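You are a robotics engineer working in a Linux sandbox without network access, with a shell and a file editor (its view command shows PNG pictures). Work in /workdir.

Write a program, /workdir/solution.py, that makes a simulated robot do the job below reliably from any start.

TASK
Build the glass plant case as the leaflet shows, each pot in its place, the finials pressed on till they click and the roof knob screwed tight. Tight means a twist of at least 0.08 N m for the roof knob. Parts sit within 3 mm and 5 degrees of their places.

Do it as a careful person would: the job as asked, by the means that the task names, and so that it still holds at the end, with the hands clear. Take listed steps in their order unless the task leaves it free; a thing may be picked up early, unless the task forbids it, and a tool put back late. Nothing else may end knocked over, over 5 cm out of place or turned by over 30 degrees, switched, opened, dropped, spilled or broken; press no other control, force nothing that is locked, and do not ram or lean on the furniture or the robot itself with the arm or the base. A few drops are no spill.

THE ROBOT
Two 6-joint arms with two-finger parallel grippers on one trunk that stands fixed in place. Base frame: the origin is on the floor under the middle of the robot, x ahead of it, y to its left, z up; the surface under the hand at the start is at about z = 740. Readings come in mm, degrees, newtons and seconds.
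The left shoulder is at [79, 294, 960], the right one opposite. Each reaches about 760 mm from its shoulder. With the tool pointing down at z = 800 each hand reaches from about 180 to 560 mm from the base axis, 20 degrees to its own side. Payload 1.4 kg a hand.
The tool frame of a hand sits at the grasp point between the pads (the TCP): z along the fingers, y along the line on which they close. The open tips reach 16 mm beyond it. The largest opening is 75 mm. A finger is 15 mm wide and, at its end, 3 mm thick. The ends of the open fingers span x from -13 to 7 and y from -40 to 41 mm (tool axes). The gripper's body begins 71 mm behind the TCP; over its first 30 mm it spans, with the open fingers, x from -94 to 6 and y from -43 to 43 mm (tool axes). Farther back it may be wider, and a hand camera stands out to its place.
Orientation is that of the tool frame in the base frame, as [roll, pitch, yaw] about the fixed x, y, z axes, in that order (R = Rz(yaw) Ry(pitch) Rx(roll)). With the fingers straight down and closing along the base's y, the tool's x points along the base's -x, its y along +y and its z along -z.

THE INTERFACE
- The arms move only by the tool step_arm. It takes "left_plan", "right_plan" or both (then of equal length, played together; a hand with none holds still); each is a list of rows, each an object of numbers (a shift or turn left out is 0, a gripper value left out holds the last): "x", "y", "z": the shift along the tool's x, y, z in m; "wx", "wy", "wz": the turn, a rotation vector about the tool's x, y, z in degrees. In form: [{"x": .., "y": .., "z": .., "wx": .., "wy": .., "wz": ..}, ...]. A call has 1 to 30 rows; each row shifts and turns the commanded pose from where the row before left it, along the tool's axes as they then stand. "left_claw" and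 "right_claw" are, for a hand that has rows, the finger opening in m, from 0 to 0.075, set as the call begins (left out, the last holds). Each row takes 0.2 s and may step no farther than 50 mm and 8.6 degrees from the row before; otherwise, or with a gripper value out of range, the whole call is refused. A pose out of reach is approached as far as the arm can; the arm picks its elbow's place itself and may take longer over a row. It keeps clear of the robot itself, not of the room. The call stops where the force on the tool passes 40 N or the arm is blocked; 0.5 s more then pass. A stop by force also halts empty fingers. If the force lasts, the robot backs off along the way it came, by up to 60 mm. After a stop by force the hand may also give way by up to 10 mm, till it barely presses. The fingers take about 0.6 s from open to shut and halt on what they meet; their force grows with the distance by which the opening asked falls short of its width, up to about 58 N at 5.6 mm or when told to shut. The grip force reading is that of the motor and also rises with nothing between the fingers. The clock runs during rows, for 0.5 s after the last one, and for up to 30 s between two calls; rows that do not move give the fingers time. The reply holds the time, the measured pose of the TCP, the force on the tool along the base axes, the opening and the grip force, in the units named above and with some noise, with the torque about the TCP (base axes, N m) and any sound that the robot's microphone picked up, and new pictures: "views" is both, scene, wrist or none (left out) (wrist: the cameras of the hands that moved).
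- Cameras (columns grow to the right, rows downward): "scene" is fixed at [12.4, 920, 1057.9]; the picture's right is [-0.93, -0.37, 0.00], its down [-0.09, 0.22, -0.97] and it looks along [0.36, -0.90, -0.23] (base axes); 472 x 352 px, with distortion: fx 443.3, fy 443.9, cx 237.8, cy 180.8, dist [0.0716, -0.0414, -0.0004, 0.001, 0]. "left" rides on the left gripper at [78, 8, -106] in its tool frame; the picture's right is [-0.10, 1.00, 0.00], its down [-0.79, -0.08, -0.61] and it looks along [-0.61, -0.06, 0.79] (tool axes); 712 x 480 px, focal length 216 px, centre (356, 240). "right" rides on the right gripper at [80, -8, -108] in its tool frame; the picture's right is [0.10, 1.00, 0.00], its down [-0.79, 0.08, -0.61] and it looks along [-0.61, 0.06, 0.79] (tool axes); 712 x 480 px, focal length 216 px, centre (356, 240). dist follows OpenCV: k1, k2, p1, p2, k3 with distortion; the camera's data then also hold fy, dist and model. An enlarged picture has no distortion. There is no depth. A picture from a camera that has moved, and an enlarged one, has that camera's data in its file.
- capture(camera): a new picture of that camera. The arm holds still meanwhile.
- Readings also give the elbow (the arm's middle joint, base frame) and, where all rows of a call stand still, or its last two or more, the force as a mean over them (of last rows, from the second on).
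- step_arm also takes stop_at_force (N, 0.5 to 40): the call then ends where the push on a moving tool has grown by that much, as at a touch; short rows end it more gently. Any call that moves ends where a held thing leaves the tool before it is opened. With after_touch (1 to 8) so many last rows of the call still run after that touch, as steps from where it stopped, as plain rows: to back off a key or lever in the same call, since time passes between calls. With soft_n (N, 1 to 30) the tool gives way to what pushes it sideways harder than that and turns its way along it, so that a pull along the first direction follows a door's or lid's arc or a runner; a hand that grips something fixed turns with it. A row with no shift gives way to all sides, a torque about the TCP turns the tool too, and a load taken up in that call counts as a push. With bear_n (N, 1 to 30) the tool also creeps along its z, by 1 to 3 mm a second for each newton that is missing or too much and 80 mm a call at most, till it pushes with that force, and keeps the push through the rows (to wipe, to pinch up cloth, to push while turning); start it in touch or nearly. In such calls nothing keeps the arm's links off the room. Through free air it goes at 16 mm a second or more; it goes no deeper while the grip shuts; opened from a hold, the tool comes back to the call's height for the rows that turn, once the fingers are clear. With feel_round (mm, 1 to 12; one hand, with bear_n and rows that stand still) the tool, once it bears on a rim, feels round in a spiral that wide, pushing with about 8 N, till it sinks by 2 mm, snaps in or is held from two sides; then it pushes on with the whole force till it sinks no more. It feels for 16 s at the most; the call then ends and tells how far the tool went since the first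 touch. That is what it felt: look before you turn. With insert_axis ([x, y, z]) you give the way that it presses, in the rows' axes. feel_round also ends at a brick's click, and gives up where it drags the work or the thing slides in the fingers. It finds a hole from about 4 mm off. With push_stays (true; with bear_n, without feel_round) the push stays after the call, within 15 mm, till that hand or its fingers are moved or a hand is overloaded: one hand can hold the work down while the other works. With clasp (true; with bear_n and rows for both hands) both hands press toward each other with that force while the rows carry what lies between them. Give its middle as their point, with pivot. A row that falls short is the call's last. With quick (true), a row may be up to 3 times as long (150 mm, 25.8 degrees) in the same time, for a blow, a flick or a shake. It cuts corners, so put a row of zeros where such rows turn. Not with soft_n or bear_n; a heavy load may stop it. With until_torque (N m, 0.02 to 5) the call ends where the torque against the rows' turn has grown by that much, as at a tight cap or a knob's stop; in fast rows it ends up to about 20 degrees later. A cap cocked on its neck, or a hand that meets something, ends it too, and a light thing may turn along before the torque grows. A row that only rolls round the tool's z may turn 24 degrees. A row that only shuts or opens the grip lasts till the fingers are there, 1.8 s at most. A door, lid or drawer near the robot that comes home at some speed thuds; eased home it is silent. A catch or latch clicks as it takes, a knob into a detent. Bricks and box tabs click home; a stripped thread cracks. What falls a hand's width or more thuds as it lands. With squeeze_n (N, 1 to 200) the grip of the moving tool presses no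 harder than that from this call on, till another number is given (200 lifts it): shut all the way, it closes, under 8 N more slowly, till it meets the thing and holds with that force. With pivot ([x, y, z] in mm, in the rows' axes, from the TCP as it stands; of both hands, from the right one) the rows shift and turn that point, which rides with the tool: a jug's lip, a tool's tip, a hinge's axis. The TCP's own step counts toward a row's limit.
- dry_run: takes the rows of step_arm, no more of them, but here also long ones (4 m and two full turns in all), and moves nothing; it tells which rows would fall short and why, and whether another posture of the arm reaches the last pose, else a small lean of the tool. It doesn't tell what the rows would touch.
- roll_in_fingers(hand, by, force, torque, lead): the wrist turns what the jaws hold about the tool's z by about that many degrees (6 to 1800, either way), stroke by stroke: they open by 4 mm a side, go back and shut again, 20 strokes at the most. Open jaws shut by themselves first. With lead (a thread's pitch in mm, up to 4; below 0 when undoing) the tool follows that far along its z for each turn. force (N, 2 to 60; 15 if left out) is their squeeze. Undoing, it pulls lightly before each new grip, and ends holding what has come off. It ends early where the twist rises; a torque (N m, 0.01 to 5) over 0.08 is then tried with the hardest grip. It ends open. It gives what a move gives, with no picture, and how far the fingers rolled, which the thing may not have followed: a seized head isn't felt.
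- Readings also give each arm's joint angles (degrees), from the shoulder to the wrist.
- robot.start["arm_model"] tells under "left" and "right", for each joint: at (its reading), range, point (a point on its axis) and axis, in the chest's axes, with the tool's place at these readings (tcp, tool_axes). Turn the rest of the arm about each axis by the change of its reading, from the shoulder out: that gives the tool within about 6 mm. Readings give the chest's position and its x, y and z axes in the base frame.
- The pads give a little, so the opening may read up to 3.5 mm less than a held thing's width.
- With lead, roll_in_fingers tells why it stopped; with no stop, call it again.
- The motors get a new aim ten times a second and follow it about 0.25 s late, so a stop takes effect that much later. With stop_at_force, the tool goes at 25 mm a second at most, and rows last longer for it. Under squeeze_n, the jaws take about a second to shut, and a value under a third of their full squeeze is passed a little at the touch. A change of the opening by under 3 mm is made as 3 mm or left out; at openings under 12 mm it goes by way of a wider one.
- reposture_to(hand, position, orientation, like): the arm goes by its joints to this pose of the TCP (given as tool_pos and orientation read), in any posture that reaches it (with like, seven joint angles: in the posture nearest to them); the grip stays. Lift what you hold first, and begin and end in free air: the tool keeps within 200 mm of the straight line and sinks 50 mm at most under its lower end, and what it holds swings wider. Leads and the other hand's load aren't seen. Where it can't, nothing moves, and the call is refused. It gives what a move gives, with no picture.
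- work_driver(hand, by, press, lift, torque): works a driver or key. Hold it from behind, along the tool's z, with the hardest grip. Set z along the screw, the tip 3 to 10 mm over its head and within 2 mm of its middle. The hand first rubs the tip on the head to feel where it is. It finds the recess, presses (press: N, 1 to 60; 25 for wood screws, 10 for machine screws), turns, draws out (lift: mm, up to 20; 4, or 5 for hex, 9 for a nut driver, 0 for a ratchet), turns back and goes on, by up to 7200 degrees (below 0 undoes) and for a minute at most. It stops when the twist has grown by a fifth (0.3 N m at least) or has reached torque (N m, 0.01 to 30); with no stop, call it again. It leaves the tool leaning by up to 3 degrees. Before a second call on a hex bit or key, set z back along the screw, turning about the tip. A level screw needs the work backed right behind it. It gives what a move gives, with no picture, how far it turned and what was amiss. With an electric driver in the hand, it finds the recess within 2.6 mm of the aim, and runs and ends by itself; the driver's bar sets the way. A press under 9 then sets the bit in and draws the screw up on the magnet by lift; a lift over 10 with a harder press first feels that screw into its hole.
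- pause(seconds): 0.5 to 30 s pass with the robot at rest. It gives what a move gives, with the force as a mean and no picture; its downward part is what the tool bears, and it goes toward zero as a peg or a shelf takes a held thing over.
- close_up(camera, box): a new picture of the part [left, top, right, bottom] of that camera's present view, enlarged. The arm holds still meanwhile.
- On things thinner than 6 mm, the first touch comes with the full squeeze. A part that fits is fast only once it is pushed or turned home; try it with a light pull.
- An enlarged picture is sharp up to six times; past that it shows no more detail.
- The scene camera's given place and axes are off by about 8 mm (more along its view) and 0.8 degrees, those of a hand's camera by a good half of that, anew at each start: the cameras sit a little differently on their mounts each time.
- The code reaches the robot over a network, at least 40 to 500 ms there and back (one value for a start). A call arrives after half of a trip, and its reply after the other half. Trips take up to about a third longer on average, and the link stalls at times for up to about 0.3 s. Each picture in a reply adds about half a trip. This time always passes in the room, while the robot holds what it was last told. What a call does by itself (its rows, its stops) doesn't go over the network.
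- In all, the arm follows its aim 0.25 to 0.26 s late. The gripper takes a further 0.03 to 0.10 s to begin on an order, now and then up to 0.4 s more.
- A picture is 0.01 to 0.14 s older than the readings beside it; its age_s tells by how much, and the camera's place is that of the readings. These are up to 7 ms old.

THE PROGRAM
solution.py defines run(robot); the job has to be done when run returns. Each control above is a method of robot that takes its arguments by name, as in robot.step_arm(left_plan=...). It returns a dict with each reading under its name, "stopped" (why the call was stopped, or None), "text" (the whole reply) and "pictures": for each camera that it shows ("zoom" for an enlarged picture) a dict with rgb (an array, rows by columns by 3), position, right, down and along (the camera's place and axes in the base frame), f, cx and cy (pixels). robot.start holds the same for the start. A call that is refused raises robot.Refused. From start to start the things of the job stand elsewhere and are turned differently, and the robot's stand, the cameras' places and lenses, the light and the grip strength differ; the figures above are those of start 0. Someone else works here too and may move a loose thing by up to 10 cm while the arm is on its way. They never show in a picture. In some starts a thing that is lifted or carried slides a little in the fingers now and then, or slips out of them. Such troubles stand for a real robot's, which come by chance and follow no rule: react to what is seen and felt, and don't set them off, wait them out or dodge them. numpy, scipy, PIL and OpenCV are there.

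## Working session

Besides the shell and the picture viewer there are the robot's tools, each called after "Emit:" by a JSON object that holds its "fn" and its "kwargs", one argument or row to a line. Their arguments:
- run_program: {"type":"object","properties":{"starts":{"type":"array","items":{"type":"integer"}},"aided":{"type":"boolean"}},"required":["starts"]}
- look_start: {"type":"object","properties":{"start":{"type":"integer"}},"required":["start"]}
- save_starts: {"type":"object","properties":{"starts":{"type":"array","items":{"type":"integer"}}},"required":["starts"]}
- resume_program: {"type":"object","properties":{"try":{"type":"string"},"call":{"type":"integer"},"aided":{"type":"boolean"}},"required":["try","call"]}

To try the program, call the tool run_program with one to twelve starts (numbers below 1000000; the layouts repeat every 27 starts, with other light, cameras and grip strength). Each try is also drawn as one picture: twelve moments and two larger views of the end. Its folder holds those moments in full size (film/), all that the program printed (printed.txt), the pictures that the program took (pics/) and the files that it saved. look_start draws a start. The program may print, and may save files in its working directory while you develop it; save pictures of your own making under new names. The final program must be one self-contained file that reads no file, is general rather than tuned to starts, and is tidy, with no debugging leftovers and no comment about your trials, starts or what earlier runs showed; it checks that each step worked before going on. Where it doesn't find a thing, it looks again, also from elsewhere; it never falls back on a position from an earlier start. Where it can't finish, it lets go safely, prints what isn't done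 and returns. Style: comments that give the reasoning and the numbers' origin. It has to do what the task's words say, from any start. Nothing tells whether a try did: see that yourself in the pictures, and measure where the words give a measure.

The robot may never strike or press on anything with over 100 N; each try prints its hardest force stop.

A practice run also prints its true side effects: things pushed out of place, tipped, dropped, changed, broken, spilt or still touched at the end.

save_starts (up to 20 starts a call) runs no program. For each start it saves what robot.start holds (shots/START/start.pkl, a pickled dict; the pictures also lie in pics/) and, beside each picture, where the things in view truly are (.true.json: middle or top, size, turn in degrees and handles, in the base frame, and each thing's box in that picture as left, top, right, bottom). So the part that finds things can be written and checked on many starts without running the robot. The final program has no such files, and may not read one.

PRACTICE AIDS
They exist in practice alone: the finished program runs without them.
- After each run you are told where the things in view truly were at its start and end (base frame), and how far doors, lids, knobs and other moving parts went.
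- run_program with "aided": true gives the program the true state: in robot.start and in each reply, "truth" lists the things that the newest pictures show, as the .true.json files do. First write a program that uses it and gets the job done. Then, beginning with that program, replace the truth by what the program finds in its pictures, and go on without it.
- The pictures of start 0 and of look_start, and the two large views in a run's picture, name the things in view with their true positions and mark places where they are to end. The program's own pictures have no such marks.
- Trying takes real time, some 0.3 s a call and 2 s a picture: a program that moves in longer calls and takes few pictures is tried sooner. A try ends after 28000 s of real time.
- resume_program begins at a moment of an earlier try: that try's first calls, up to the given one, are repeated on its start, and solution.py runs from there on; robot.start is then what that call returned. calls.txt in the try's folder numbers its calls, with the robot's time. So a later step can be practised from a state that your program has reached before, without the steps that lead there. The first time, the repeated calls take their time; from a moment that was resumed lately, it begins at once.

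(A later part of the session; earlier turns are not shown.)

```bash
cd /workdir && cat dev/src/65_survey.py dev/src/70_plan.py
```

```text
# ---------------------------------------------------------------------------------------------
# Finding the things
# ---------------------------------------------------------------------------------------------

def table_doubt(T, view, slid, unsure=1.3, spun=None):
    """How a thing may be off: slid over the table by so many mm and spun by so many degrees, and
    seen from a camera whose pose is good to about `unsure` mm and 0.3 times as many degrees."""
    spun = 0.7 * slid if spun is None else spun
    return np.hstack([doubt_about(T, shift(*T[:3, 3]), [slid, slid, 0.7, 0, 0, spun]),
                      doubt_about(T, view.pose, unsure * np.array([1, 1, 1, 0.3, 0.3, 0.3]))])


def as_one(things):
    return Group([(thing.shape, inverse(things[0].pose) @ thing.pose) for thing in things])


class Survey(Bench):
    # Tool places (x, y, heading, tilt) from which the left hand sees its half of the table.
    SWEEP = ((300, 95, -25, 0), (370, 100, -20, 30), (300, 330, 0, 0), (400, 310, 0, 30),
             (290, 480, 15, 10), (380, 470, 0, 30))

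    def __init__(self, robot):
        super().__init__(robot)
        self.calibration = Calibration({arm.hand: arm.model for arm in self.arms})
        self.mat = None
        self.eyes = []  # from where it has looked in vain
        self.plinth = self.add("plinth", PLINTH)
        self.rack, self.stand = self.add("pane rack", RACK), self.add("post stand", STAND)
        self.easel, self.frame = self.add("leaflet", EASEL), self.add("frame", FRAME)
        self.roof, self.grid = self.add("roof", ROOF), self.add("grid", GRID)
        self.knob = self.add("knob", KNOB)
        self.pots = [self.add("pot", POT) for _ in range(4)]
        self.finials = [self.add("finial", FINIAL) for _ in range(4)]
        self.posts = [self.add("post", POST, shift(x, 0, 5), self.stand) for x in (-69, -23, 23, 69)]
        self.panes = [self.add("pane", SHORT_PANE if y < 0 else LONG_PANE, shift(0, y, 5), self.rack)
                      for y in (-54, -18, 18, 54)]

    def sight_fingers(self, arm):
        """The fingers are a known shape at a known place in the tool frame: they tell how the
        camera truly sits."""
        for opening in (25, 75):
            arm.set_fingers(opening)
            view = View(arm.picture((236, 160, 476, 322)), arm.model.mount())
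            doubt = doubt_about(np.eye(4), view.pose, ArmModel.SPREAD[ArmModel.MOUNT])
            fit = fit_pose(finger_shape(arm.width), np.eye(4), doubt, [view])
            if fit.good():
                self.calibration.add_fingers(arm.hand, view, fit)
        self.calibration.solve()

    def first_sight(self, arm):
        """Finds the plinth while the arm's readings may still be 6 degrees off."""
        shape = PLINTH.shape
        for y, tilt in ((40, 12), (130, 25), (-60, 12), (220, 15), (-30, 30)):
            self.travel(arm, pointing((310, y + 30 * arm.side, 990), -25 * arm.side, tilt))
            view = arm.view()
            search = Search([view], 9, (450, 50), (330, 420))
            guesses = search.places(plan_edges(shape, np.eye(4)), range(0, 180, 5), 12)
            fits = [fit_pose(shape, T, table_doubt(T, view, 4, 8), [view]) for T in guesses]
            for fit in sorted(fits, key=lambda fit: -fit.share):
                if not fit.good(0.6, 200):
                    continue
                # The top frame has nearly the same outline, only lower.
                T = raised(fit.pose, 7)
                if fit.share > fit_pose(FRAME.shape, T, table_doubt(T, view, 8, 8), [view]).share:
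                    return view, fit
        raise Trouble("the plinth was not found")

    def calibrate(self, arm):
        """Looks at the plinth from postures as unlike as may be, and fits the arm's errors, till
        the pictures come out as foreseen."""
        plinth = self.plinth
        self.sight_fingers(arm)
        view, fit = self.first_sight(arm)
        if not plinth.lost and abs(wrapped(yaw_of(fit.pose) - yaw_of(plinth.pose))) > 90:
            T = fit.pose @ turn(Z_AXIS, 180)
            fit = fit_pose(plinth.shape, T, table_doubt(T, view, 4, 8), [view], rough=False)
        used, foreseen = [], 0
        while len(used) < 12:
            if fit.good(0.55, 100):
                foreseen = foreseen + 1 if gap(fit.pose, plinth.pose)[0] < 4 else 0
                self.calibration.add_sighting(arm.hand, arm.q, view, fit)
                self.calibration.solve()
                plinth.put(self.calibration.plinth)
            used.append(arm.q)
            if len(used) >= 6 and foreseen >= 2:
                return
            tools, _, cost = self.viewpoints(arm, plinth.middle, 290, [plinth])
            unlike = norm((arm.joints_for(tools)[:, None] - used) * [1, 1, 1, 1, 1.5, 0.6], axis=2).min(1)
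            self.travel(arm, *tools[np.argsort(cost - unlike / 40)])
            view = arm.view(plinth.middle, 135)
            for unsure in (3, 7, 14):
                fit = fit_pose(plinth.shape, plinth.pose, table_doubt(plinth.pose, view, 1, unsure), [view])
                if fit.good(0.55, 100):
                    break
        raise Trouble("the %s arm's pictures do not agree with its readings" % arm.hand)

    def sweep(self, arm):
        arm.set_fingers(0)
        views = []
        for x, y, heading, tilt in self.SWEEP:
            self.travel(arm, pointing((x, y * arm.side, 1005), heading * arm.side, tilt))
            views.append(arm.view(box=(166, 4, 546, 260)))  # the part above the fingers
        return views

    def look_at(self, point, radius, without=(), arms=None, like=None):
        """A picture of a point from a good place, not far from the posture `like` if one is given,
        and not from where it has looked in vain."""
        options = []
        for arm in arms or self.arms:
            tools, eyes, cost = self.viewpoints(arm, point, max(240, 150 + radius), without)
            way = norm((arm.joints_for(tools) - (arm.q if like is None else like)) * self.PACE, axis=1)
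            cost += way / 700 + 0.2 * arm.parked + sum(np.exp(-norm(eyes - eye, axis=1) / 90) for eye in self.eyes)
            if len(cost):
                options.append((cost.min(), arm.side, arm, tools[np.argsort(cost)]))
        if not options:
            raise Trouble("there is no place to look from")
        _, _, arm, tools = min(options)
        self.travel(arm, *tools)
        return arm.view(point, radius)

    def on_mat(self, points):
        """How far points lie inside the mat's outline."""
        corners = self.mat
        inwards = unit((np.roll(corners, -1, 0) - corners) @ [[0, 1], [-1, 0]])
        return (points[..., :2] @ inwards.T - (corners * inwards).sum(1)).min(-1)

    def judge(self, thing, guess, views, spun):
        """Fits a thing and what it holds in the two views that should show most of it. Gives a
        merit (true ones reach 0.6 to 0.95), the pose and the colour within its outline."""
        family = self.family(thing)
        shape, blockers = as_one(family), self.blockers(family)
        views = [view.behind(blockers) for view in views if view.shows(apply(guess, thing.shape.hull)).any()]
        views.sort(key=lambda view: -len(visible_edges(thing.shape, guess, view))
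                   * (view.f / norm(view.eye - guess[:3, 3])) ** 1.5)
        fits = [fit_pose(shape, guess, table_doubt(guess, view, 4, spun=spun), [view]) for view in views[:2]]
        if not fits:
            return 0.0, guess, None
        merit = np.mean([max(fit.share * min(fit.count / 20, 1) - 0.008 * fit.surprise ** 2, 0) for fit in fits])
        colour = None
        if thing.kind.fold == 24:
            inside, outside = outline_colours(thing.shape, fits[0].pose, views[0])
            colour = np.median(inside, 0) if len(inside) else np.zeros(3)
            if thing.kind.brass:
                merit *= np.clip(1.5 - 5 * norm(colour - BRASS), 0.3, 1)
        return merit, fits[0].pose, colour

    def guesses(self, thing, search, stances, count):
        """Where the search's views may show such a thing, best first."""
        kind, guesses = thing.kind, [(0.0, NOWHERE, None)]
        taken = depth_outside(self.solids()[len(self.FIXED + self.barred):], search.cells + (0, 0, 12)) < 5
        liking = (self.on_mat(search.cells) > -75) & ~taken
        if kind.brass:
            liking = liking * (np.clip(search.brass(9), 0, 0.15) + 0.02)
        step = int(np.clip(300 / thing.shape.radius, 2, 15))  # so that no edge is skipped by over 5 mm
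        for stance in stances:
            yaws = range(0, 360 if lean_of(stance) > 45 else 360 // kind.fold, step)
            if kind is EASEL:  # it faces the robot from behind the work
                liking &= (search.cells[..., 0] > self.plinth.pose[0, 3] + 70)
                liking &= (search.cells[..., 0] < self.mat[:, 0].min() + 540)
                yaws = range(-30, 31, step)
            for T in search.places(plan_edges(as_one(self.family(thing)), stance), yaws, count, liking):
                guesses.append(self.judge(thing, T @ stance, search.views, step))
        return sorted(guesses, key=lambda guess: -guess[0])

    def find(self, things, search, stances):
        """Finds those of these alike things that are lost. A doubtful guess gets a close look."""
        missing = [thing for thing in things if thing.lost]
        kind, vain = things[0].kind, []
        for merit, pose, colour in self.guesses(missing[0], search, stances, 5 + len(missing) * (8 if kind.brass else 3)):
            middle = place_of(pose, kind.shape.middle)
            if not missing or merit < 0.3 or len(vain) > 3:
                break
            if any(norm(middle - other) < 14 for other in vain + [thing.middle for thing in self.things]):
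                continue
            if merit < 0.7 and kind is not EASEL:
                view = self.look_at(middle, kind.shape.radius + 55).behind(self.blockers())
                closer = Search([view], 4, middle[:2], [kind.shape.radius + 30] * 2)
                merit, pose, colour = self.guesses(missing[0], closer, stances, 4)[0]
            if merit > 0.45:
                missing[0].colour = colour
                missing.pop(0).lay(pose)
            else:
                vain.append(middle)
        return not missing

    def look_for(self, things, near, stances=None, spots=99):
        """Looks where the things were, from two sides, and then all over the mat."""
        low, high = self.mat.min(0), self.mat.max(0)
        grid = combinations(np.arange(low[0] + 70, 790, 170), np.linspace(low[1] + 70, high[1] - 70, 6)).T
        self.eyes = []
        for x, y in ([near[:2]] * 2 + sorted(grid, key=lambda spot: norm(spot - near[:2])))[:spots]:
            try:
                view = self.look_at(np.array([x, y, TABLE + 10]), 110 + things[0].shape.radius)
                search = Search([view.behind(self.blockers())], 5, (x, y), (260, 260))
                if self.find(things, search, stances or things[0].kind.stances):
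                    self.eyes = []
                    return True
                self.eyes = [view.eye]
            except Trouble:
                continue
        return False

    def survey(self):
        # Nothing of the kit stands higher than the posts, except the leaflet at the back.
        self.barred = [box(0, 2000, -2000, 2000, 0, 900), box(600, 2000, -2000, 2000, 0, 1100)]
        for arm in self.arms:
            self.calibrate(arm)
        search = Search([view.behind(self.blockers()) for arm in self.arms[::-1] for view in self.sweep(arm)])
        self.mat = search.mat()
        for things in ([self.rack], [self.stand], [self.easel], [self.frame], [self.roof], [self.grid],
                       self.pots, [self.knob], self.finials):
            usual = things[0].kind.stances[:1]
            if not self.find(things, search, usual) and things[0] is not self.easel:
                known = [thing.middle for thing in things if not thing.lost] or [self.plinth.middle]
                # A finial or the knob may be hidden for now, and is looked for again in its turn.
                if not self.look_for(things, np.mean(known, 0), usual) and not things[0].kind.brass:
                    raise Trouble("a %s was not found" % things[0].name)
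        self.name_pots()
        # Other work lies beside the mat, none of it higher than a pot.
        across = np.concatenate([self.mat[:, 1]] + [apply(thing.pose, thing.shape.hull)[:, 1] + side
                                                    for thing in self.things if not thing.lost for side in (20, -20)])
        self.barred = [box(0, 2000, across.max() + 25, 2000, 0, TABLE + 70),
                       box(0, 2000, across.min() - 25, -2000, 0, TABLE + 70)]

    def name_pots(self):
        """Shares out the four colours so that they fit best, which a colour cast does not upset."""
        names = min(itertools.permutations(POT_COLOURS), key=lambda names: sum(
            norm(pot.colour - POT_COLOURS[name]) ** 2 for pot, name in zip(self.pots, names)))
        for pot, name in zip(self.pots, names):
            pot.name = name + " pot"


# ---------------------------------------------------------------------------------------------
# Planning: which hand takes a part in which way, and where the plinth has to stand for that
# ---------------------------------------------------------------------------------------------

LIFT = 26  # a part is lifted straight by this much: the holders' holes are 17 mm deep
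DETOUR = 0.9  # the cost of putting a part down on the way; an easy hold costs about 0.3


class Seat:
    """A place for a part, on the table or in a `base`. The part may first touch what guides it
    `entry` mm above that place, and has to be aimed there to within `aim` mm."""

    def __init__(self, local, base=None, entry=0.0, aim=0.7):
        self.local, self.base, self.entry, self.aim = local, base, entry, aim

    @property
    def pose(self):
        return self.base.pose @ self.local if self.base else self.local


class Leg:
    """One carry: the arm, its pose in the part's frame, its opening, and the seat with the spin
    about z at which the part arrives there."""

    def __init__(self, arm, grip, opening, seat, spin):
        self.arm, self.grip, self.opening, self.seat, self.spin = arm, grip, opening, seat, spin


class Planner(Survey):
    def __init__(self, robot):
        super().__init__(robot)
        plinth = self.plinth
        self.kept_clear = []  # solids over the ways of the plinth and the rack
        self.sockets = [Seat(shift(x, y, 7), plinth, 17) for x, y in SOCKETS]
        # A pane has to pass the posts' pins, which end 131 mm above the plinth's top.
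        self.grooves = {LONG_PANE: [Seat(shift(0, y, 24), plinth, 131) for y in (55, -55)],
                        SHORT_PANE: [Seat(flat_pose(x, 0, 24, 90), plinth, 131) for x in (80, -80)]}
        self.pins = [Seat(shift(x, y, 144), plinth, 11) for x, y in SOCKETS]
        self.seats = {GRID: Seat(shift(z=6), plinth, 18, 1.1), FRAME: Seat(shift(z=134), plinth, 21),
                      ROOF: Seat(shift(z=138), plinth, 29, 1.1), KNOB: Seat(shift(z=199), plinth, 10)}
        slots = [Seat(pane.local, self.rack, 17) for pane in self.panes]
        self.holes = {POST: [Seat(post.local, self.stand, 17) for post in self.posts] + self.sockets,
                      SHORT_PANE: slots[:2], LONG_PANE: slots[2:]}

    def ease(self, kind, poses, rise, solids=None):
        """Costs [pose, arm, spin, grip] of holding a thing at these poses: for joints near their
        limits, a leaning hand and, if solids are given, little room and a blocked view."""
        poses = np.reshape(poses, (-1, 4, 4))
        spins = kind.spins if lean_of(poses[0]) < 45 else kind.spins[:1]
        tools = poses[:, None, None] @ spins[:, None] @ kind.grips
        path = np.array([tools, tools @ shift(z=-kind.back), raised(tools, rise)])
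        costs = []
        for arm in self.arms:
            q = arm.joints_for(path)
            slack = arm.kin.slack(q).min(0)
            cost = np.where(slack > 1.5, np.exp(-np.abs(slack) / 7), np.inf) + ((180 - lean_of(tools)) / 90) ** 2
            cost[..., kind.exact:] += 0.15
            for opening in np.unique(kind.openings) if solids is not None else ():
                some = np.isfinite(cost) & (kind.openings == opening)
                if some.any():
                    room = self.clearance(arm, q[:, some], opening, solids).reshape(3, -1).min(0)
                    cost[some] += np.where(room > -1, 0.7 * np.exp(-np.abs(room + 1) / 3), np.inf)
                    eyes = place_of(path[1][some], arm.model.given_mount[:3, 3])
                    cost[some] += np.mean([hidden(solids, point, eyes, -1)
                                           for point in apply(poses[0], thinned(kind.shape.hull, 7))], 0)
            costs.append(cost)
        return np.stack(costs, 1)

    def is_free(self, seat):
        return all(norm(thing.pose[:3, 3] - seat.pose[:3, 3]) > 5 for thing in self.things)

    def ground(self, without=()):
        """The things on the table as plain boxes."""
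        return [thing.shape.bounds @ inverse(thing.pose) for thing in self.things
                if not (thing in without or thing.base or thing.lost)]

    def spots(self, thing):
        """Free seats where a part may be put down and taken anew."""
        if thing.kind in self.holes:
            return [seat for seat in self.holes[thing.kind] if self.is_free(seat)]
        x, y, yaw = np.random.default_rng(0).uniform((230, -480, 0), (580, 560, 360), (2500, 3)).T
        poses = flat_pose(x, y, TABLE, yaw) @ thing.kind.stances[0]
        points = apply(poses, thing.shape.filling)
        points[..., 2] = TABLE + 5
        room = depth_outside(np.array(self.ground([thing]) + self.kept_clear), points)
        free = (np.minimum(room - 8, self.on_mat(points)).min(1) > 8) & (norm(poses[:, :2, 3] - thing.pose[:2, 3], axis=1) > 15)
        return [Seat(pose, aim=5) for pose in poses[free][:160]]

    def plan(self, thing, seat, detour=DETOUR):
        """The next leg towards the seat: straight there, or to a spot where it can be taken in a
        better way or by the other hand. Without a seat, just to any free spot."""
        kind, solids = thing.kind, self.solids([thing])
        here = self.ease(kind, thing.pose, LIFT, solids)[0]
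        start, best = here.min(1), (np.inf,)
        if seat:
            there = self.ease(kind, seat.pose, seat.entry + 12, solids)[0]
            there[..., kind.exact:] = np.inf
            end = there.min(1)
            best = ((start + end).min(), seat, there)

        def by_way_of(costs):
            held = costs.min(-2)
            onward = (held + end).min((-2, -1)) if seat else held.min((-2, -1))
            # Where no single stop will do, one that gets the part into easy reach is a step ahead.
            return (start + held).min((-2, -1)) + np.minimum(onward, held.min((-2, -1)) + 6) + detour

        if not seat or best[0] > start.min() + end.min() + detour:
            spots = self.spots(thing)
            order = np.argsort(by_way_of(self.ease(kind, [spot.pose for spot in spots], LIFT))) if spots else []
            for count, index in enumerate(order[:50]):
                costs = self.ease(kind, spots[index].pose, LIFT, solids)[0]
                best = min(best, (by_way_of(costs), spots[index], costs), key=lambda way: way[0])
                if count >= 8 and best[0] < 5:
                    break
        if not np.isfinite(best[0]):
            raise Trouble("no hand can carry the %s" % thing.name)
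        _, seat, there = best
        arm, grip = np.unravel_index((start + there.min(1)).argmin(), start.shape)
        first, last = kind.spins[here[arm, :, grip].argmin()], kind.spins[there[arm, :, grip].argmin()]
        return Leg(self.arms[arm], first @ kind.grips[grip], kind.openings[grip], seat, last @ inverse(first))

    def hardest(self, kind, seats):
        """Of the free seats the one that is hardest to reach: it goes first, while there is room."""
        seats = [seat for seat in seats if self.is_free(seat)]
        costs = self.ease(kind, [seat.pose for seat in seats], seats[0].entry + 12)
        arm = self.ease(kind, [thing.pose for thing in self.things if thing.kind is kind and thing.base is not self.plinth],
                        LIFT).min((0, 2, 3)).argmin()
        return seats[costs[:, arm, :, :kind.exact].min((1, 2)).argmax()]

    def rack_pull(self):
        """How far the rack has to come towards the robot. The wrist lies in the plane of a pane that
        the hand grips, so no lean of the hand helps with one that is out of reach."""
        pulls = np.arange(0, 200, 8)
        costs = self.ease(LONG_PANE, self.rack.pose @ shift(y=-pulls) @ shift(0, 54, 5), LIFT).min((1, 2, 3))
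        return pulls[np.argmin(np.maximum(costs, 0.25) + pulls / 500)]

    def swept(self, thing, goal):
        return list(thing.shape.bounds @ inverse(between(thing.pose, goal, np.linspace(0, 1, 8))))

    def in_the_way(self, thing, goal, room=10):
        solids = np.array(self.swept(thing, goal))
        others = [other for other in self.things if not (other is thing or other.base or other.lost)]
        return [other for other in others
                if depth_outside(solids, apply(other.pose, other.shape.filling) * [1, 1, 0] + [0, 0, TABLE + 5]).min() < room]

    def site_costs(self, sites):
        """How hard the building is with the plinth at each of these poses."""
        total = np.zeros(len(sites))
        jobs = [(POST, self.sockets), *self.grooves.items(), (FINIAL, self.pins)]
        for kind, seats in jobs + [(kind, [self.seats[kind]]) for kind in (FRAME, ROOF, KNOB)]:
            # Panes can't be handed over, and posts only by way of a socket.
            holder = {POST: self.stand, LONG_PANE: self.rack, SHORT_PANE: self.rack}.get(kind)
            extra = np.zeros(2)
            if holder:
                extra[np.argmax([norm(holder.middle[:2] - arm.kin.base) for arm in self.arms])] = 1 if kind is POST else 9
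            for seat in seats:
                costs = self.ease(kind.sparse, sites @ seat.local, seat.entry + 12).min((2, 3))
                total += np.minimum((costs + extra).min(1), 9)
        return total

    def best_site(self):
        """Where the plinth should stand, and the leg that drags it there (None if it does)."""
        plinth, now = self.plinth, self.plinth.pose
        x, y, spin = combinations(range(280, 470, 20), range(-60, 260, 24), range(-36, 37, 12))
        sites = flat_pose(x, y, TABLE, yaw_of(now) + spin)
        holders = self.swept(self.rack, self.rack.pose @ shift(y=-self.rack_pull()))
        holders += [thing.shape.bounds @ inverse(thing.pose) for thing in (self.stand, self.easel)]
        points = apply(sites, plinth.shape.filling[plinth.shape.filling[:, 2] < 5] + (0, 0, 5))
        room, inside = depth_outside(np.array(holders), points).min(1), self.on_mat(points).min(1)

        # Pulled by a wall, the plinth swings round like a trailer; its weight bears about 100 mm
        # from its middle. A hold will do if that swing is about the wanted one.
        holds = (PLINTH.spins[:, None] @ PLINTH.grips).reshape(-1, 4, 4)
        held = place_of(holds, (0, 0, 7))
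        lever, way = held @ now[:3, :3].T, apply(sites, held) - apply(now, held)
        before, length = wrapped(bearing(lever) - bearing(way)), norm(lever[:, :2], axis=1)
        decay = np.exp(-norm(way, axis=2) * length / (length ** 2 + 100 ** 2))
        swing = 2 * np.degrees(np.arctan(np.tan(np.radians(before) / 2) * decay)) - before
        awkward = ((swing - spin[:, None]) / 8) ** 2 + (before / 110) ** 4

        keep = (room > 12) & (inside > -22) & (awkward.min(1) < 1.5)  # the table has a rim beyond the mat
        sites, awkward = sites[keep], awkward[keep]
        costs = (self.site_costs(sites) + gap(now, sites)[0] / 250 + np.exp(-room[keep] / 20)
                 + np.maximum(-inside[keep], 0) / 30)
        best = (self.site_costs(now[None])[0] - 0.7, None)
        here = self.ease(PLINTH, now, 0, self.solids([plinth]))[0].reshape(2, -1)
        for index in np.argsort(costs)[:40]:
            site = sites[index]
            others = self.in_the_way(plinth, site)
            cost = costs[index] + sum(0.5 if len(other.kind.grips) else np.inf for other in others)
            if cost < best[0]:
                there = self.ease(PLINTH, site, 0, self.solids([plinth] + others))[0].reshape(2, -1)
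                hold = here + there + awkward[index]
                arm, grip = np.unravel_index(hold.argmin(), hold.shape)
                leg = Leg(self.arms[arm], holds[grip], PLINTH.openings[0], Seat(site), np.eye(4))
                best = min(best, (cost + hold.min() / 2, leg), key=lambda way: way[0])
        return best[1]
```

```bash
cd /workdir && cat dev/src/75_hands.py dev/src/80_job.py dev/xdev.py dev/cfg.py dev/build.py
```

```text
# ---------------------------------------------------------------------------------------------
# Taking and setting down. The last millimetres always go by what the hand's own camera sees of
# the part and of its seat, so that the arm's remaining errors cancel.
# ---------------------------------------------------------------------------------------------

class Hands(Planner):
    def see(self, things, views, doubt, pose=None):
        """Fits things that are fixed to one another; if that fails, with more doubt."""
        shape, blockers = as_one(things), self.blockers(things)
        views = [view.behind(blockers) for view in views]
        for factor in (1, 3, 7):
            fit = fit_pose(shape, things[0].pose if pose is None else pose, factor * doubt, views)
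            if fit.good():
                return fit.pose
        raise Trouble("the %s is not where it was expected" % things[0].name)

    def look_again(self, thing, leg, thorough):
        """Looks at a thing, or at its holder, from well above. Says whether it had moved."""
        root = thing.base or thing
        before, merit = root.pose, 0
        if not root.lost and not thorough:
            like = leg.arm.joints_for(thing.pose @ leg.grip @ shift(z=-100))
            view = self.look_at(root.middle, root.shape.radius + 55, self.family(root), [leg.arm], like)
            merit, seen, _ = self.judge(root, root.pose, [view], 4)
        if merit > 0.5:
            root.lay(seen)
        else:
            self.find_again(root)
        return norm(apply(root.pose, root.shape.hull) - apply(before, root.shape.hull), axis=1).max() > 8

    def find_again(self, thing):
        near = thing.middle if not thing.lost else self.plinth.middle
        before = thing.pose
        thing.put(NOWHERE)
        if not self.look_for([thing], near):
            raise Trouble("the %s was not found" % thing.name)
        # Of the poses that look alike, the one nearest to the old one is the true one.
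        if lean_of(thing.pose) < 45:
            thing.put(min(thing.pose @ thing.kind.spins, key=lambda pose: gap(pose, before)[1]))

    def grasp(self, thing, leg):
        arm, kind = leg.arm, thing.kind
        self.travel(arm, thing.pose @ leg.grip @ shift(z=-kind.back), opening=leg.opening)
        view = arm.view(thing.middle, thing.shape.radius + 25)
        doubt = table_doubt(thing.pose, view, 1.5)
        if thing.base:
            doubt = np.hstack([doubt, np.diag([0, 0, 0, 1, 1, 1])])  # it may lean in its hole
        tool = self.see([thing], [view], doubt) @ leg.grip
        if gap(tool, thing.pose @ leg.grip)[0] > 12:
            raise Trouble("the %s has moved" % thing.name)
        arm.slide(tool @ shift(z=8 - kind.back), tool, stride=20)
        arm.settle(tool, within=1.2)
        missed = to_vector(inverse(tool) @ arm.pose)
        if norm(missed[:3]) > 3:
            raise Trouble("the fingers could not get round the %s" % thing.name)
        arm.set_fingers(0)
        # The pads centre it and square it up; along them it stays as it was.
        if not kind.width - 4.5 < arm.width < leg.opening - 8 or arm.width < 1:
            raise Trouble("the fingers did not close on the %s (%.1f mm)" % (thing.name, arm.width))
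        return inverse(leg.grip @ from_vector(missed * [1, 0, 1, 0, 1, 0]))

    def take(self, thing, leg):
        thing.local, thing.base = self.grasp(thing, leg), leg.arm
        leg.arm.slide(raised(leg.arm.aimed, LIFT + 3), stride=12)
        self.check_hold(leg.arm, thing)

    @staticmethod
    def check_hold(arm, thing):
        if arm.width < max(thing.kind.width - 6, 1):
            raise Trouble("the %s slipped out" % thing.name)

    def see_held(self, arm, thing, views):
        doubt = doubt_about(thing.pose, arm.pose, [1.2, 0.4, 1.2, 0.6, 1.5, 0.6])
        thing.put(self.see([thing], views, doubt), arm)

    def see_seat(self, seat, views):
        if not seat.base:
            return seat.pose
        base = seat.base
        return self.see(self.family(base), views, table_doubt(base.pose, views[0], 1.0)) @ seat.local

    def seat_views(self, arm, thing, seat):
        views = [arm.view(thing.middle, thing.shape.radius + 20)]
        if seat.base and thing.shape.radius < 90:
            views.append(arm.view(place_of(seat.pose, (0, 0, 0)) * 0.5 + 0.5 * seat.base.middle, 125))
        return views

    def hover(self, thing, leg):
        """Brings the part to just above where it first may touch. Gives the seen pose of its seat."""
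        arm, seat = leg.arm, leg.seat
        goal = seat.pose @ leg.spin
        self.travel(arm, raised(goal, seat.entry + 12) @ inverse(thing.local))
        self.check_hold(arm, thing)
        views = self.seat_views(arm, thing, seat)
        self.see_held(arm, thing, views)
        goal = self.see_seat(seat, views) @ leg.spin
        tool = goal @ inverse(thing.local)
        arm.slide(raised(tool, seat.entry + 3))
        arm.settle(raised(tool, seat.entry + 3), self.feet(thing), seat.aim)
        return goal

    @staticmethod
    def feet(thing):
        """The corners of a held part's foot, in the tool frame."""
        filling = thing.shape.filling
        return apply(thing.local, [(a * filling[:, 0].max(), b * filling[:, 1].max(), 0) for a, b in CORNERS])

    @staticmethod
    def height(thing, goal):
        return place_of(inverse(goal) @ thing.pose, (0, 0, 0))[2]

    def lower(self, arm, thing, goal, entry):
        """Lowers the part till it rests on something. The arm is a spring of about 2 N per mm, so
        the way that it lags behind its command tells of a touch better than its force reading."""
        while True:
            height, lag = self.height(thing, goal), arm.pose[2, 3] - arm.aimed[2, 3]
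            if lag > 4.5 or height < -2.5:
                return height
            # Short steps till it is well within its guides; a jam then costs 20 N at most.
            step = min(9 if height > entry - 8 else 18, max(height + 5.5 - lag, 3))
            if arm.slide(raised(arm.aimed, -step), stride=9):
                return self.height(thing, goal)

    def let_go(self, arm, thing, opening):
        """Takes the strain off the arm first, or it would spring against the part."""
        arm.slide(raised(arm.pose, -1))
        arm.slide(arm.pose @ shift(z=-thing.kind.back), stride=20, wait=3, opening=max(opening, 13))

    def set_down(self, thing, leg):
        arm, seat = leg.arm, leg.seat
        for _ in range(4):
            goal = self.hover(thing, leg)
            if self.lower(arm, thing, goal, seat.entry) < (1.8 if seat.base else 4):
                break
            arm.slide(raised(goal, seat.entry + 12) @ inverse(thing.local), stride=15)
        else:
            raise Trouble("the %s does not go in" % thing.name)
        thing.put(seat.pose @ leg.spin, seat.base)
        self.let_go(arm, thing, arm.width + 9)


# ---------------------------------------------------------------------------------------------
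# The job, in the leaflet's order
# ---------------------------------------------------------------------------------------------

class Job(Hands):
    def carry(self, thing, seat):
        """Brings a part to its seat, by as many legs as it takes; with no seat, out of the way."""
        for attempt in range(8):
            leg = self.plan(thing, seat, DETOUR * (1 + attempt))
            if self.look_again(thing, leg, False):
                leg = self.plan(thing, seat, DETOUR * (1 + attempt))
            self.take(thing, leg)
            self.set_down(thing, leg)
            if leg.seat is seat or not seat:
                return
        raise Trouble("the %s could not be brought to its place" % thing.name)

    def clear_way(self, thing, goal):
        self.kept_clear = self.swept(thing, goal) + self.swept(self.rack, self.rack.pose @ shift(y=-self.rack_pull()))
        for other in self.in_the_way(thing, goal):
            if len(other.kind.grips) and other is not self.plinth:
                self.carry(other, None)

    def site_plinth(self):
        plinth = self.plinth
        for _ in range(5):
            leg = self.best_site()
            if not leg:
                return
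            self.clear_way(plinth, leg.seat.pose)
            if self.look_again(plinth, leg, False):
                continue
            self.drag(plinth, leg)

    def drag(self, thing, leg):
        arm = leg.arm
        local = self.grasp(thing, leg)
        tool = leg.seat.pose @ inverse(local)
        arm.slide(tool, stride=16)
        arm.slide(shift(*np.clip(tool[:3, 3] - arm.pose[:3, 3], -25, 25) * [1, 1, 0]) @ arm.aimed, stride=10)
        thing.lay(arm.pose @ local)
        self.let_go(arm, thing, leg.opening)
        view = self.look_at(thing.middle, thing.shape.radius + 55, self.family(thing), [arm])
        thing.lay(self.see(self.family(thing), [view], table_doubt(thing.pose, view, 6)))

    def fit_grid(self):
        self.carry(self.grid, self.seats[GRID])

    def pot_seat(self, colour):
        """The leaflet shows the case with a long side to the front, which is the one nearer to the
        robot: orange and blue stand at the back, orange and yellow on the left."""
        x, y = {"orange": (-36, 22), "blue": (36, 22), "yellow": (-36, -22), "white": (36, -22)}[colour]
        return Seat(shift(self.front * x, self.front * y, 6), self.plinth, 14, 1.2)

    def plant(self, colour):
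        self.carry(next(pot for pot in self.pots if colour in pot.name), self.pot_seat(colour))

    def fit_next(self, things, seats):
        """Takes the part that is easiest to get at to the hardest of the free seats."""
        loose = [thing for thing in things if thing.base is not self.plinth]
        thing = min(loose, key=lambda thing: min(norm(thing.middle[:2] - arm.kin.base) for arm in self.arms))
        self.carry(thing, self.hardest(thing.kind, seats))

    def steps(self):
        yield "finding the parts", self.survey
        yield "bringing the plinth within reach", self.site_plinth
        self.front = 1 if self.plinth.pose[0, 1] > 0 else -1
        yield "the grid", self.fit_grid
        for colour in POT_COLOURS:
            yield "the %s pot" % colour, functools.partial(self.plant, colour)
        for _ in range(4):
            yield "the posts", functools.partial(self.fit_next, self.posts, self.sockets)
        for kind, panes in ((SHORT_PANE, self.panes[:2]), (LONG_PANE, self.panes[2:])):
            for _ in panes:
                yield "the panes", functools.partial(self.fit_next, panes, self.grooves[kind])
        yield "the frame", functools.partial(self.carry, self.frame, self.seats[FRAME])
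        for _ in range(4):
            yield "the finials", functools.partial(self.fit_next, self.finials, self.pins)
        yield "the roof", functools.partial(self.carry, self.roof, self.seats[ROOF])
        yield "the knob", functools.partial(self.carry, self.knob, self.seats[KNOB])


# ======================= development harness (never in the final file) =======================
import pickle,time,os,traceback,json
np.set_printoptions(precision=2,suppress=True,linewidth=200)
CFG=json.load(open('/workdir/dev/cfg.json'))
T0=time.time(); LOGF=open('trace.txt','w'); PICS=[0]
def log(*a): print('[%d %.0fs]'%(Proxy.calls,time.time()-T0),*a,file=LOGF,flush=True)
class Proxy:
    calls=0
    def __init__(s,robot,start): s.robot,s.start,s.Refused=robot,start,robot.Refused
    def __getattr__(s,name):
        f=getattr(s.robot,name)
        def call(**k):
            r=f(**k); Proxy.calls+=1; Proxy.last=r
            extra={a:b for a,b in r.items() if 'sound' in a or 'heard' in a}
            if r.get('stopped') or any(extra.values()): log('  !',name,r.get('stopped'),extra)
            return r
        return call
def state(job):
    ref=lambda b:None if b is None else ('arm',job.arms.index(b)) if b in job.arms else ('thing',job.things.index(b))
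    return dict(things=[(t.name,t.local,ref(t.base)) for t in job.things],arms=[(a.model.errors,a.aim,a.q,a.width,a.parked) for a in job.arms],
        attrs={k:v for k,v in vars(job).items() if k in('mat','barred','kept_clear','front','rack_home')},start=job.arms[0].robot.start,calls=Proxy.calls)
def restore(job,st):
    for t,(n,l,b) in zip(job.things,st['things']): t.name,t.local,t.base=n,l,(None if b is None else (job.arms if b[0]=='arm' else job.things)[b[1]])
    for a,v in zip(job.arms,st['arms']): a.model.errors,a.aim,a.q,a.width,a.parked=v
    vars(job).update(st['attrs'])
def drawn(view,shape,T):
    img=np.ascontiguousarray(view.rgb[:,:,::-1]); E=visible_edges(shape,T,view)
    if len(E):
        px,n,_=edge_slopes(view,T,E); o,f=view.edge_offsets(px,n,2)
        for (u,v),ok in zip(px,f&(abs(o)<1.1)): cv2.circle(img,(int(round(u*8)),int(round(v*8))),7,(255,0,255) if ok else (255,255,0),-1,cv2.LINE_AA,3)
    return img
_fit=fit_pose; WHO=['']
def fit_pose(shape,guess,doubt,views,rough=True):
    f=_fit(shape,guess,doubt,views,rough)
    if WHO[0]:
        PICS[0]+=1; d=shift(*guess[:3,3]); d=to_vector(inverse(d)@f.pose@inverse(guess)@d)
        log('   fit#%d'%PICS[0],WHO[0],'sh %.2f n %d su %.1f'%(f.share,f.count,f.surprise),'d',d,'sd',f.spread)
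        cv2.imwrite('f%03d.jpg'%PICS[0],np.hstack([drawn(v,shape,f.pose) for v in views]))
        if CFG.get('keep'): pickle.dump((guess,doubt,[(v.rgb,v.f,v.centre,v.pose,v.blockers) for v in views],WHO[0],f.pose),open('f%03d.pkl'%PICS[0],'wb'))
    return f
def wrap(cls,name,before=None,after=None):
    f=getattr(cls,name)
    def g(self,*a,**k):
        if before: before(self,*a,**k)
        try: r=f(self,*a,**k)
        finally:
            if name=='see': WHO[0]=''
        if after: after(self,r,*a,**k)
        return r
    setattr(cls,name,g)
def _leg(s,l,t=None,*a,**k):
    if l is None: return log(' no leg')
    t=t or s.plinth; A=t.pose@l.grip; B=l.seat.pose@l.spin@l.grip
    log(' leg',t.name,l.arm.hand,'from',A[:3,3].round(),'lean %.0f'%(180-lean_of(A)),'to',B[:3,3].round(),'lean %.0f'%(180-lean_of(B)),l.seat.base.name if l.seat.base else 'table')
wrap(Job,'plan',after=_leg); wrap(Job,'best_site',after=_leg)
wrap(Job,'see',before=lambda s,things,*a,**k:WHO.__setitem__(0,things[0].name+('(held)' if things[0].base in s.arms else '')))
wrap(Job,'look_at',after=lambda s,v,p,*a,**k:log('  look',np.round(p)))
wrap(Job,'find',after=lambda s,r,things,*a:log(' find',things[0].name,r,*[np.round(t.middle[:2]) for t in things]))
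wrap(Job,'judge',after=lambda s,r,t,g,views,*a:len(views)==1 and r[0]>.3 and log('    judge',t.name,'%.2f'%r[0],r[1][:3,3],r[2]))
_tr=Trouble.__init__
Trouble.__init__=lambda s,*a:(log('  TROUBLE',*a),_tr(s,*a))[1]
def _play(a,r,rows,opening=None,**k):
    if CFG.get('moves'): log('      mv',len(rows),'at',a.pose[:3,3],'lag',a.pose[:3,3]-a.aimed[:3,3],'rot %.1f'%gap(a.pose,a.aimed)[1],'F',a.force,'w',a.width)
wrap(Arm,'play',after=_play)
def run(robot):
    st=pickle.load(open(CFG['ck'],'rb')) if CFG.get('ck') else None
    job=Job(Proxy(robot,st['start'] if st else robot.start)); first=0
    if st: restore(job,st); Proxy.calls=st['calls']; first=st['step']
    try:
        for i,(name,step) in enumerate(job.steps()):
            if i<first: continue
            pickle.dump(dict(state(job),step=i),open('ck%02d.pkl'%i,'wb')); log('STEP',i,name)
            if i>=CFG.get('until',99): break
            if CFG.get('extra') and i==CFG.get('extra_at',first): exec(open(CFG['extra']).read(),dict(globals(),job=job)); break
            step()
        else:
            pickle.dump(dict(state(job),step=i+1),open('ck%02d.pkl'%(i+1),'wb'))
        print('reached step',i,'calls',Proxy.calls,'real %.0f'%(time.time()-T0),'cpu %.0f'%time.process_time())
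    except Exception: print('step',i,name,'call',Proxy.calls,traceback.format_exc()[-700:])
"""python3 dev/cfg.py key=value ... : writes cfg.json and builds the dev program. ck=RUN:STEP resumes"""
import sys,json,subprocess,pickle,glob
c={}
for a in sys.argv[1:]:
    k,v=a.split('=')
    if k=='ck':
        r,s=v.split(':'); d=glob.glob(f'/workdir/runs/{r}*')[0]; v=f'{d}/ck{int(s):02d}.pkl'; print('try',d.split('/')[-1],'call',pickle.load(open(v,'rb'))['calls'])
    c[k]=int(v) if v.isdigit() else v
json.dump(c,open('/workdir/dev/cfg.json','w')); subprocess.run(['python3','/workdir/dev/build.py','/workdir/dev/xdev.py'],check=True)
"""python3 dev/build.py [extra files...] : concatenates dev/src/[0-8]*.py and the extras into solution.py"""
import glob,sys
files=sorted(glob.glob('/workdir/dev/src/[0-8]*.py'))+sys.argv[1:]
open('/workdir/solution.py','w').write(''.join(open(f).read() for f in files))
compile(open('/workdir/solution.py').read(),'solution.py','exec')
```

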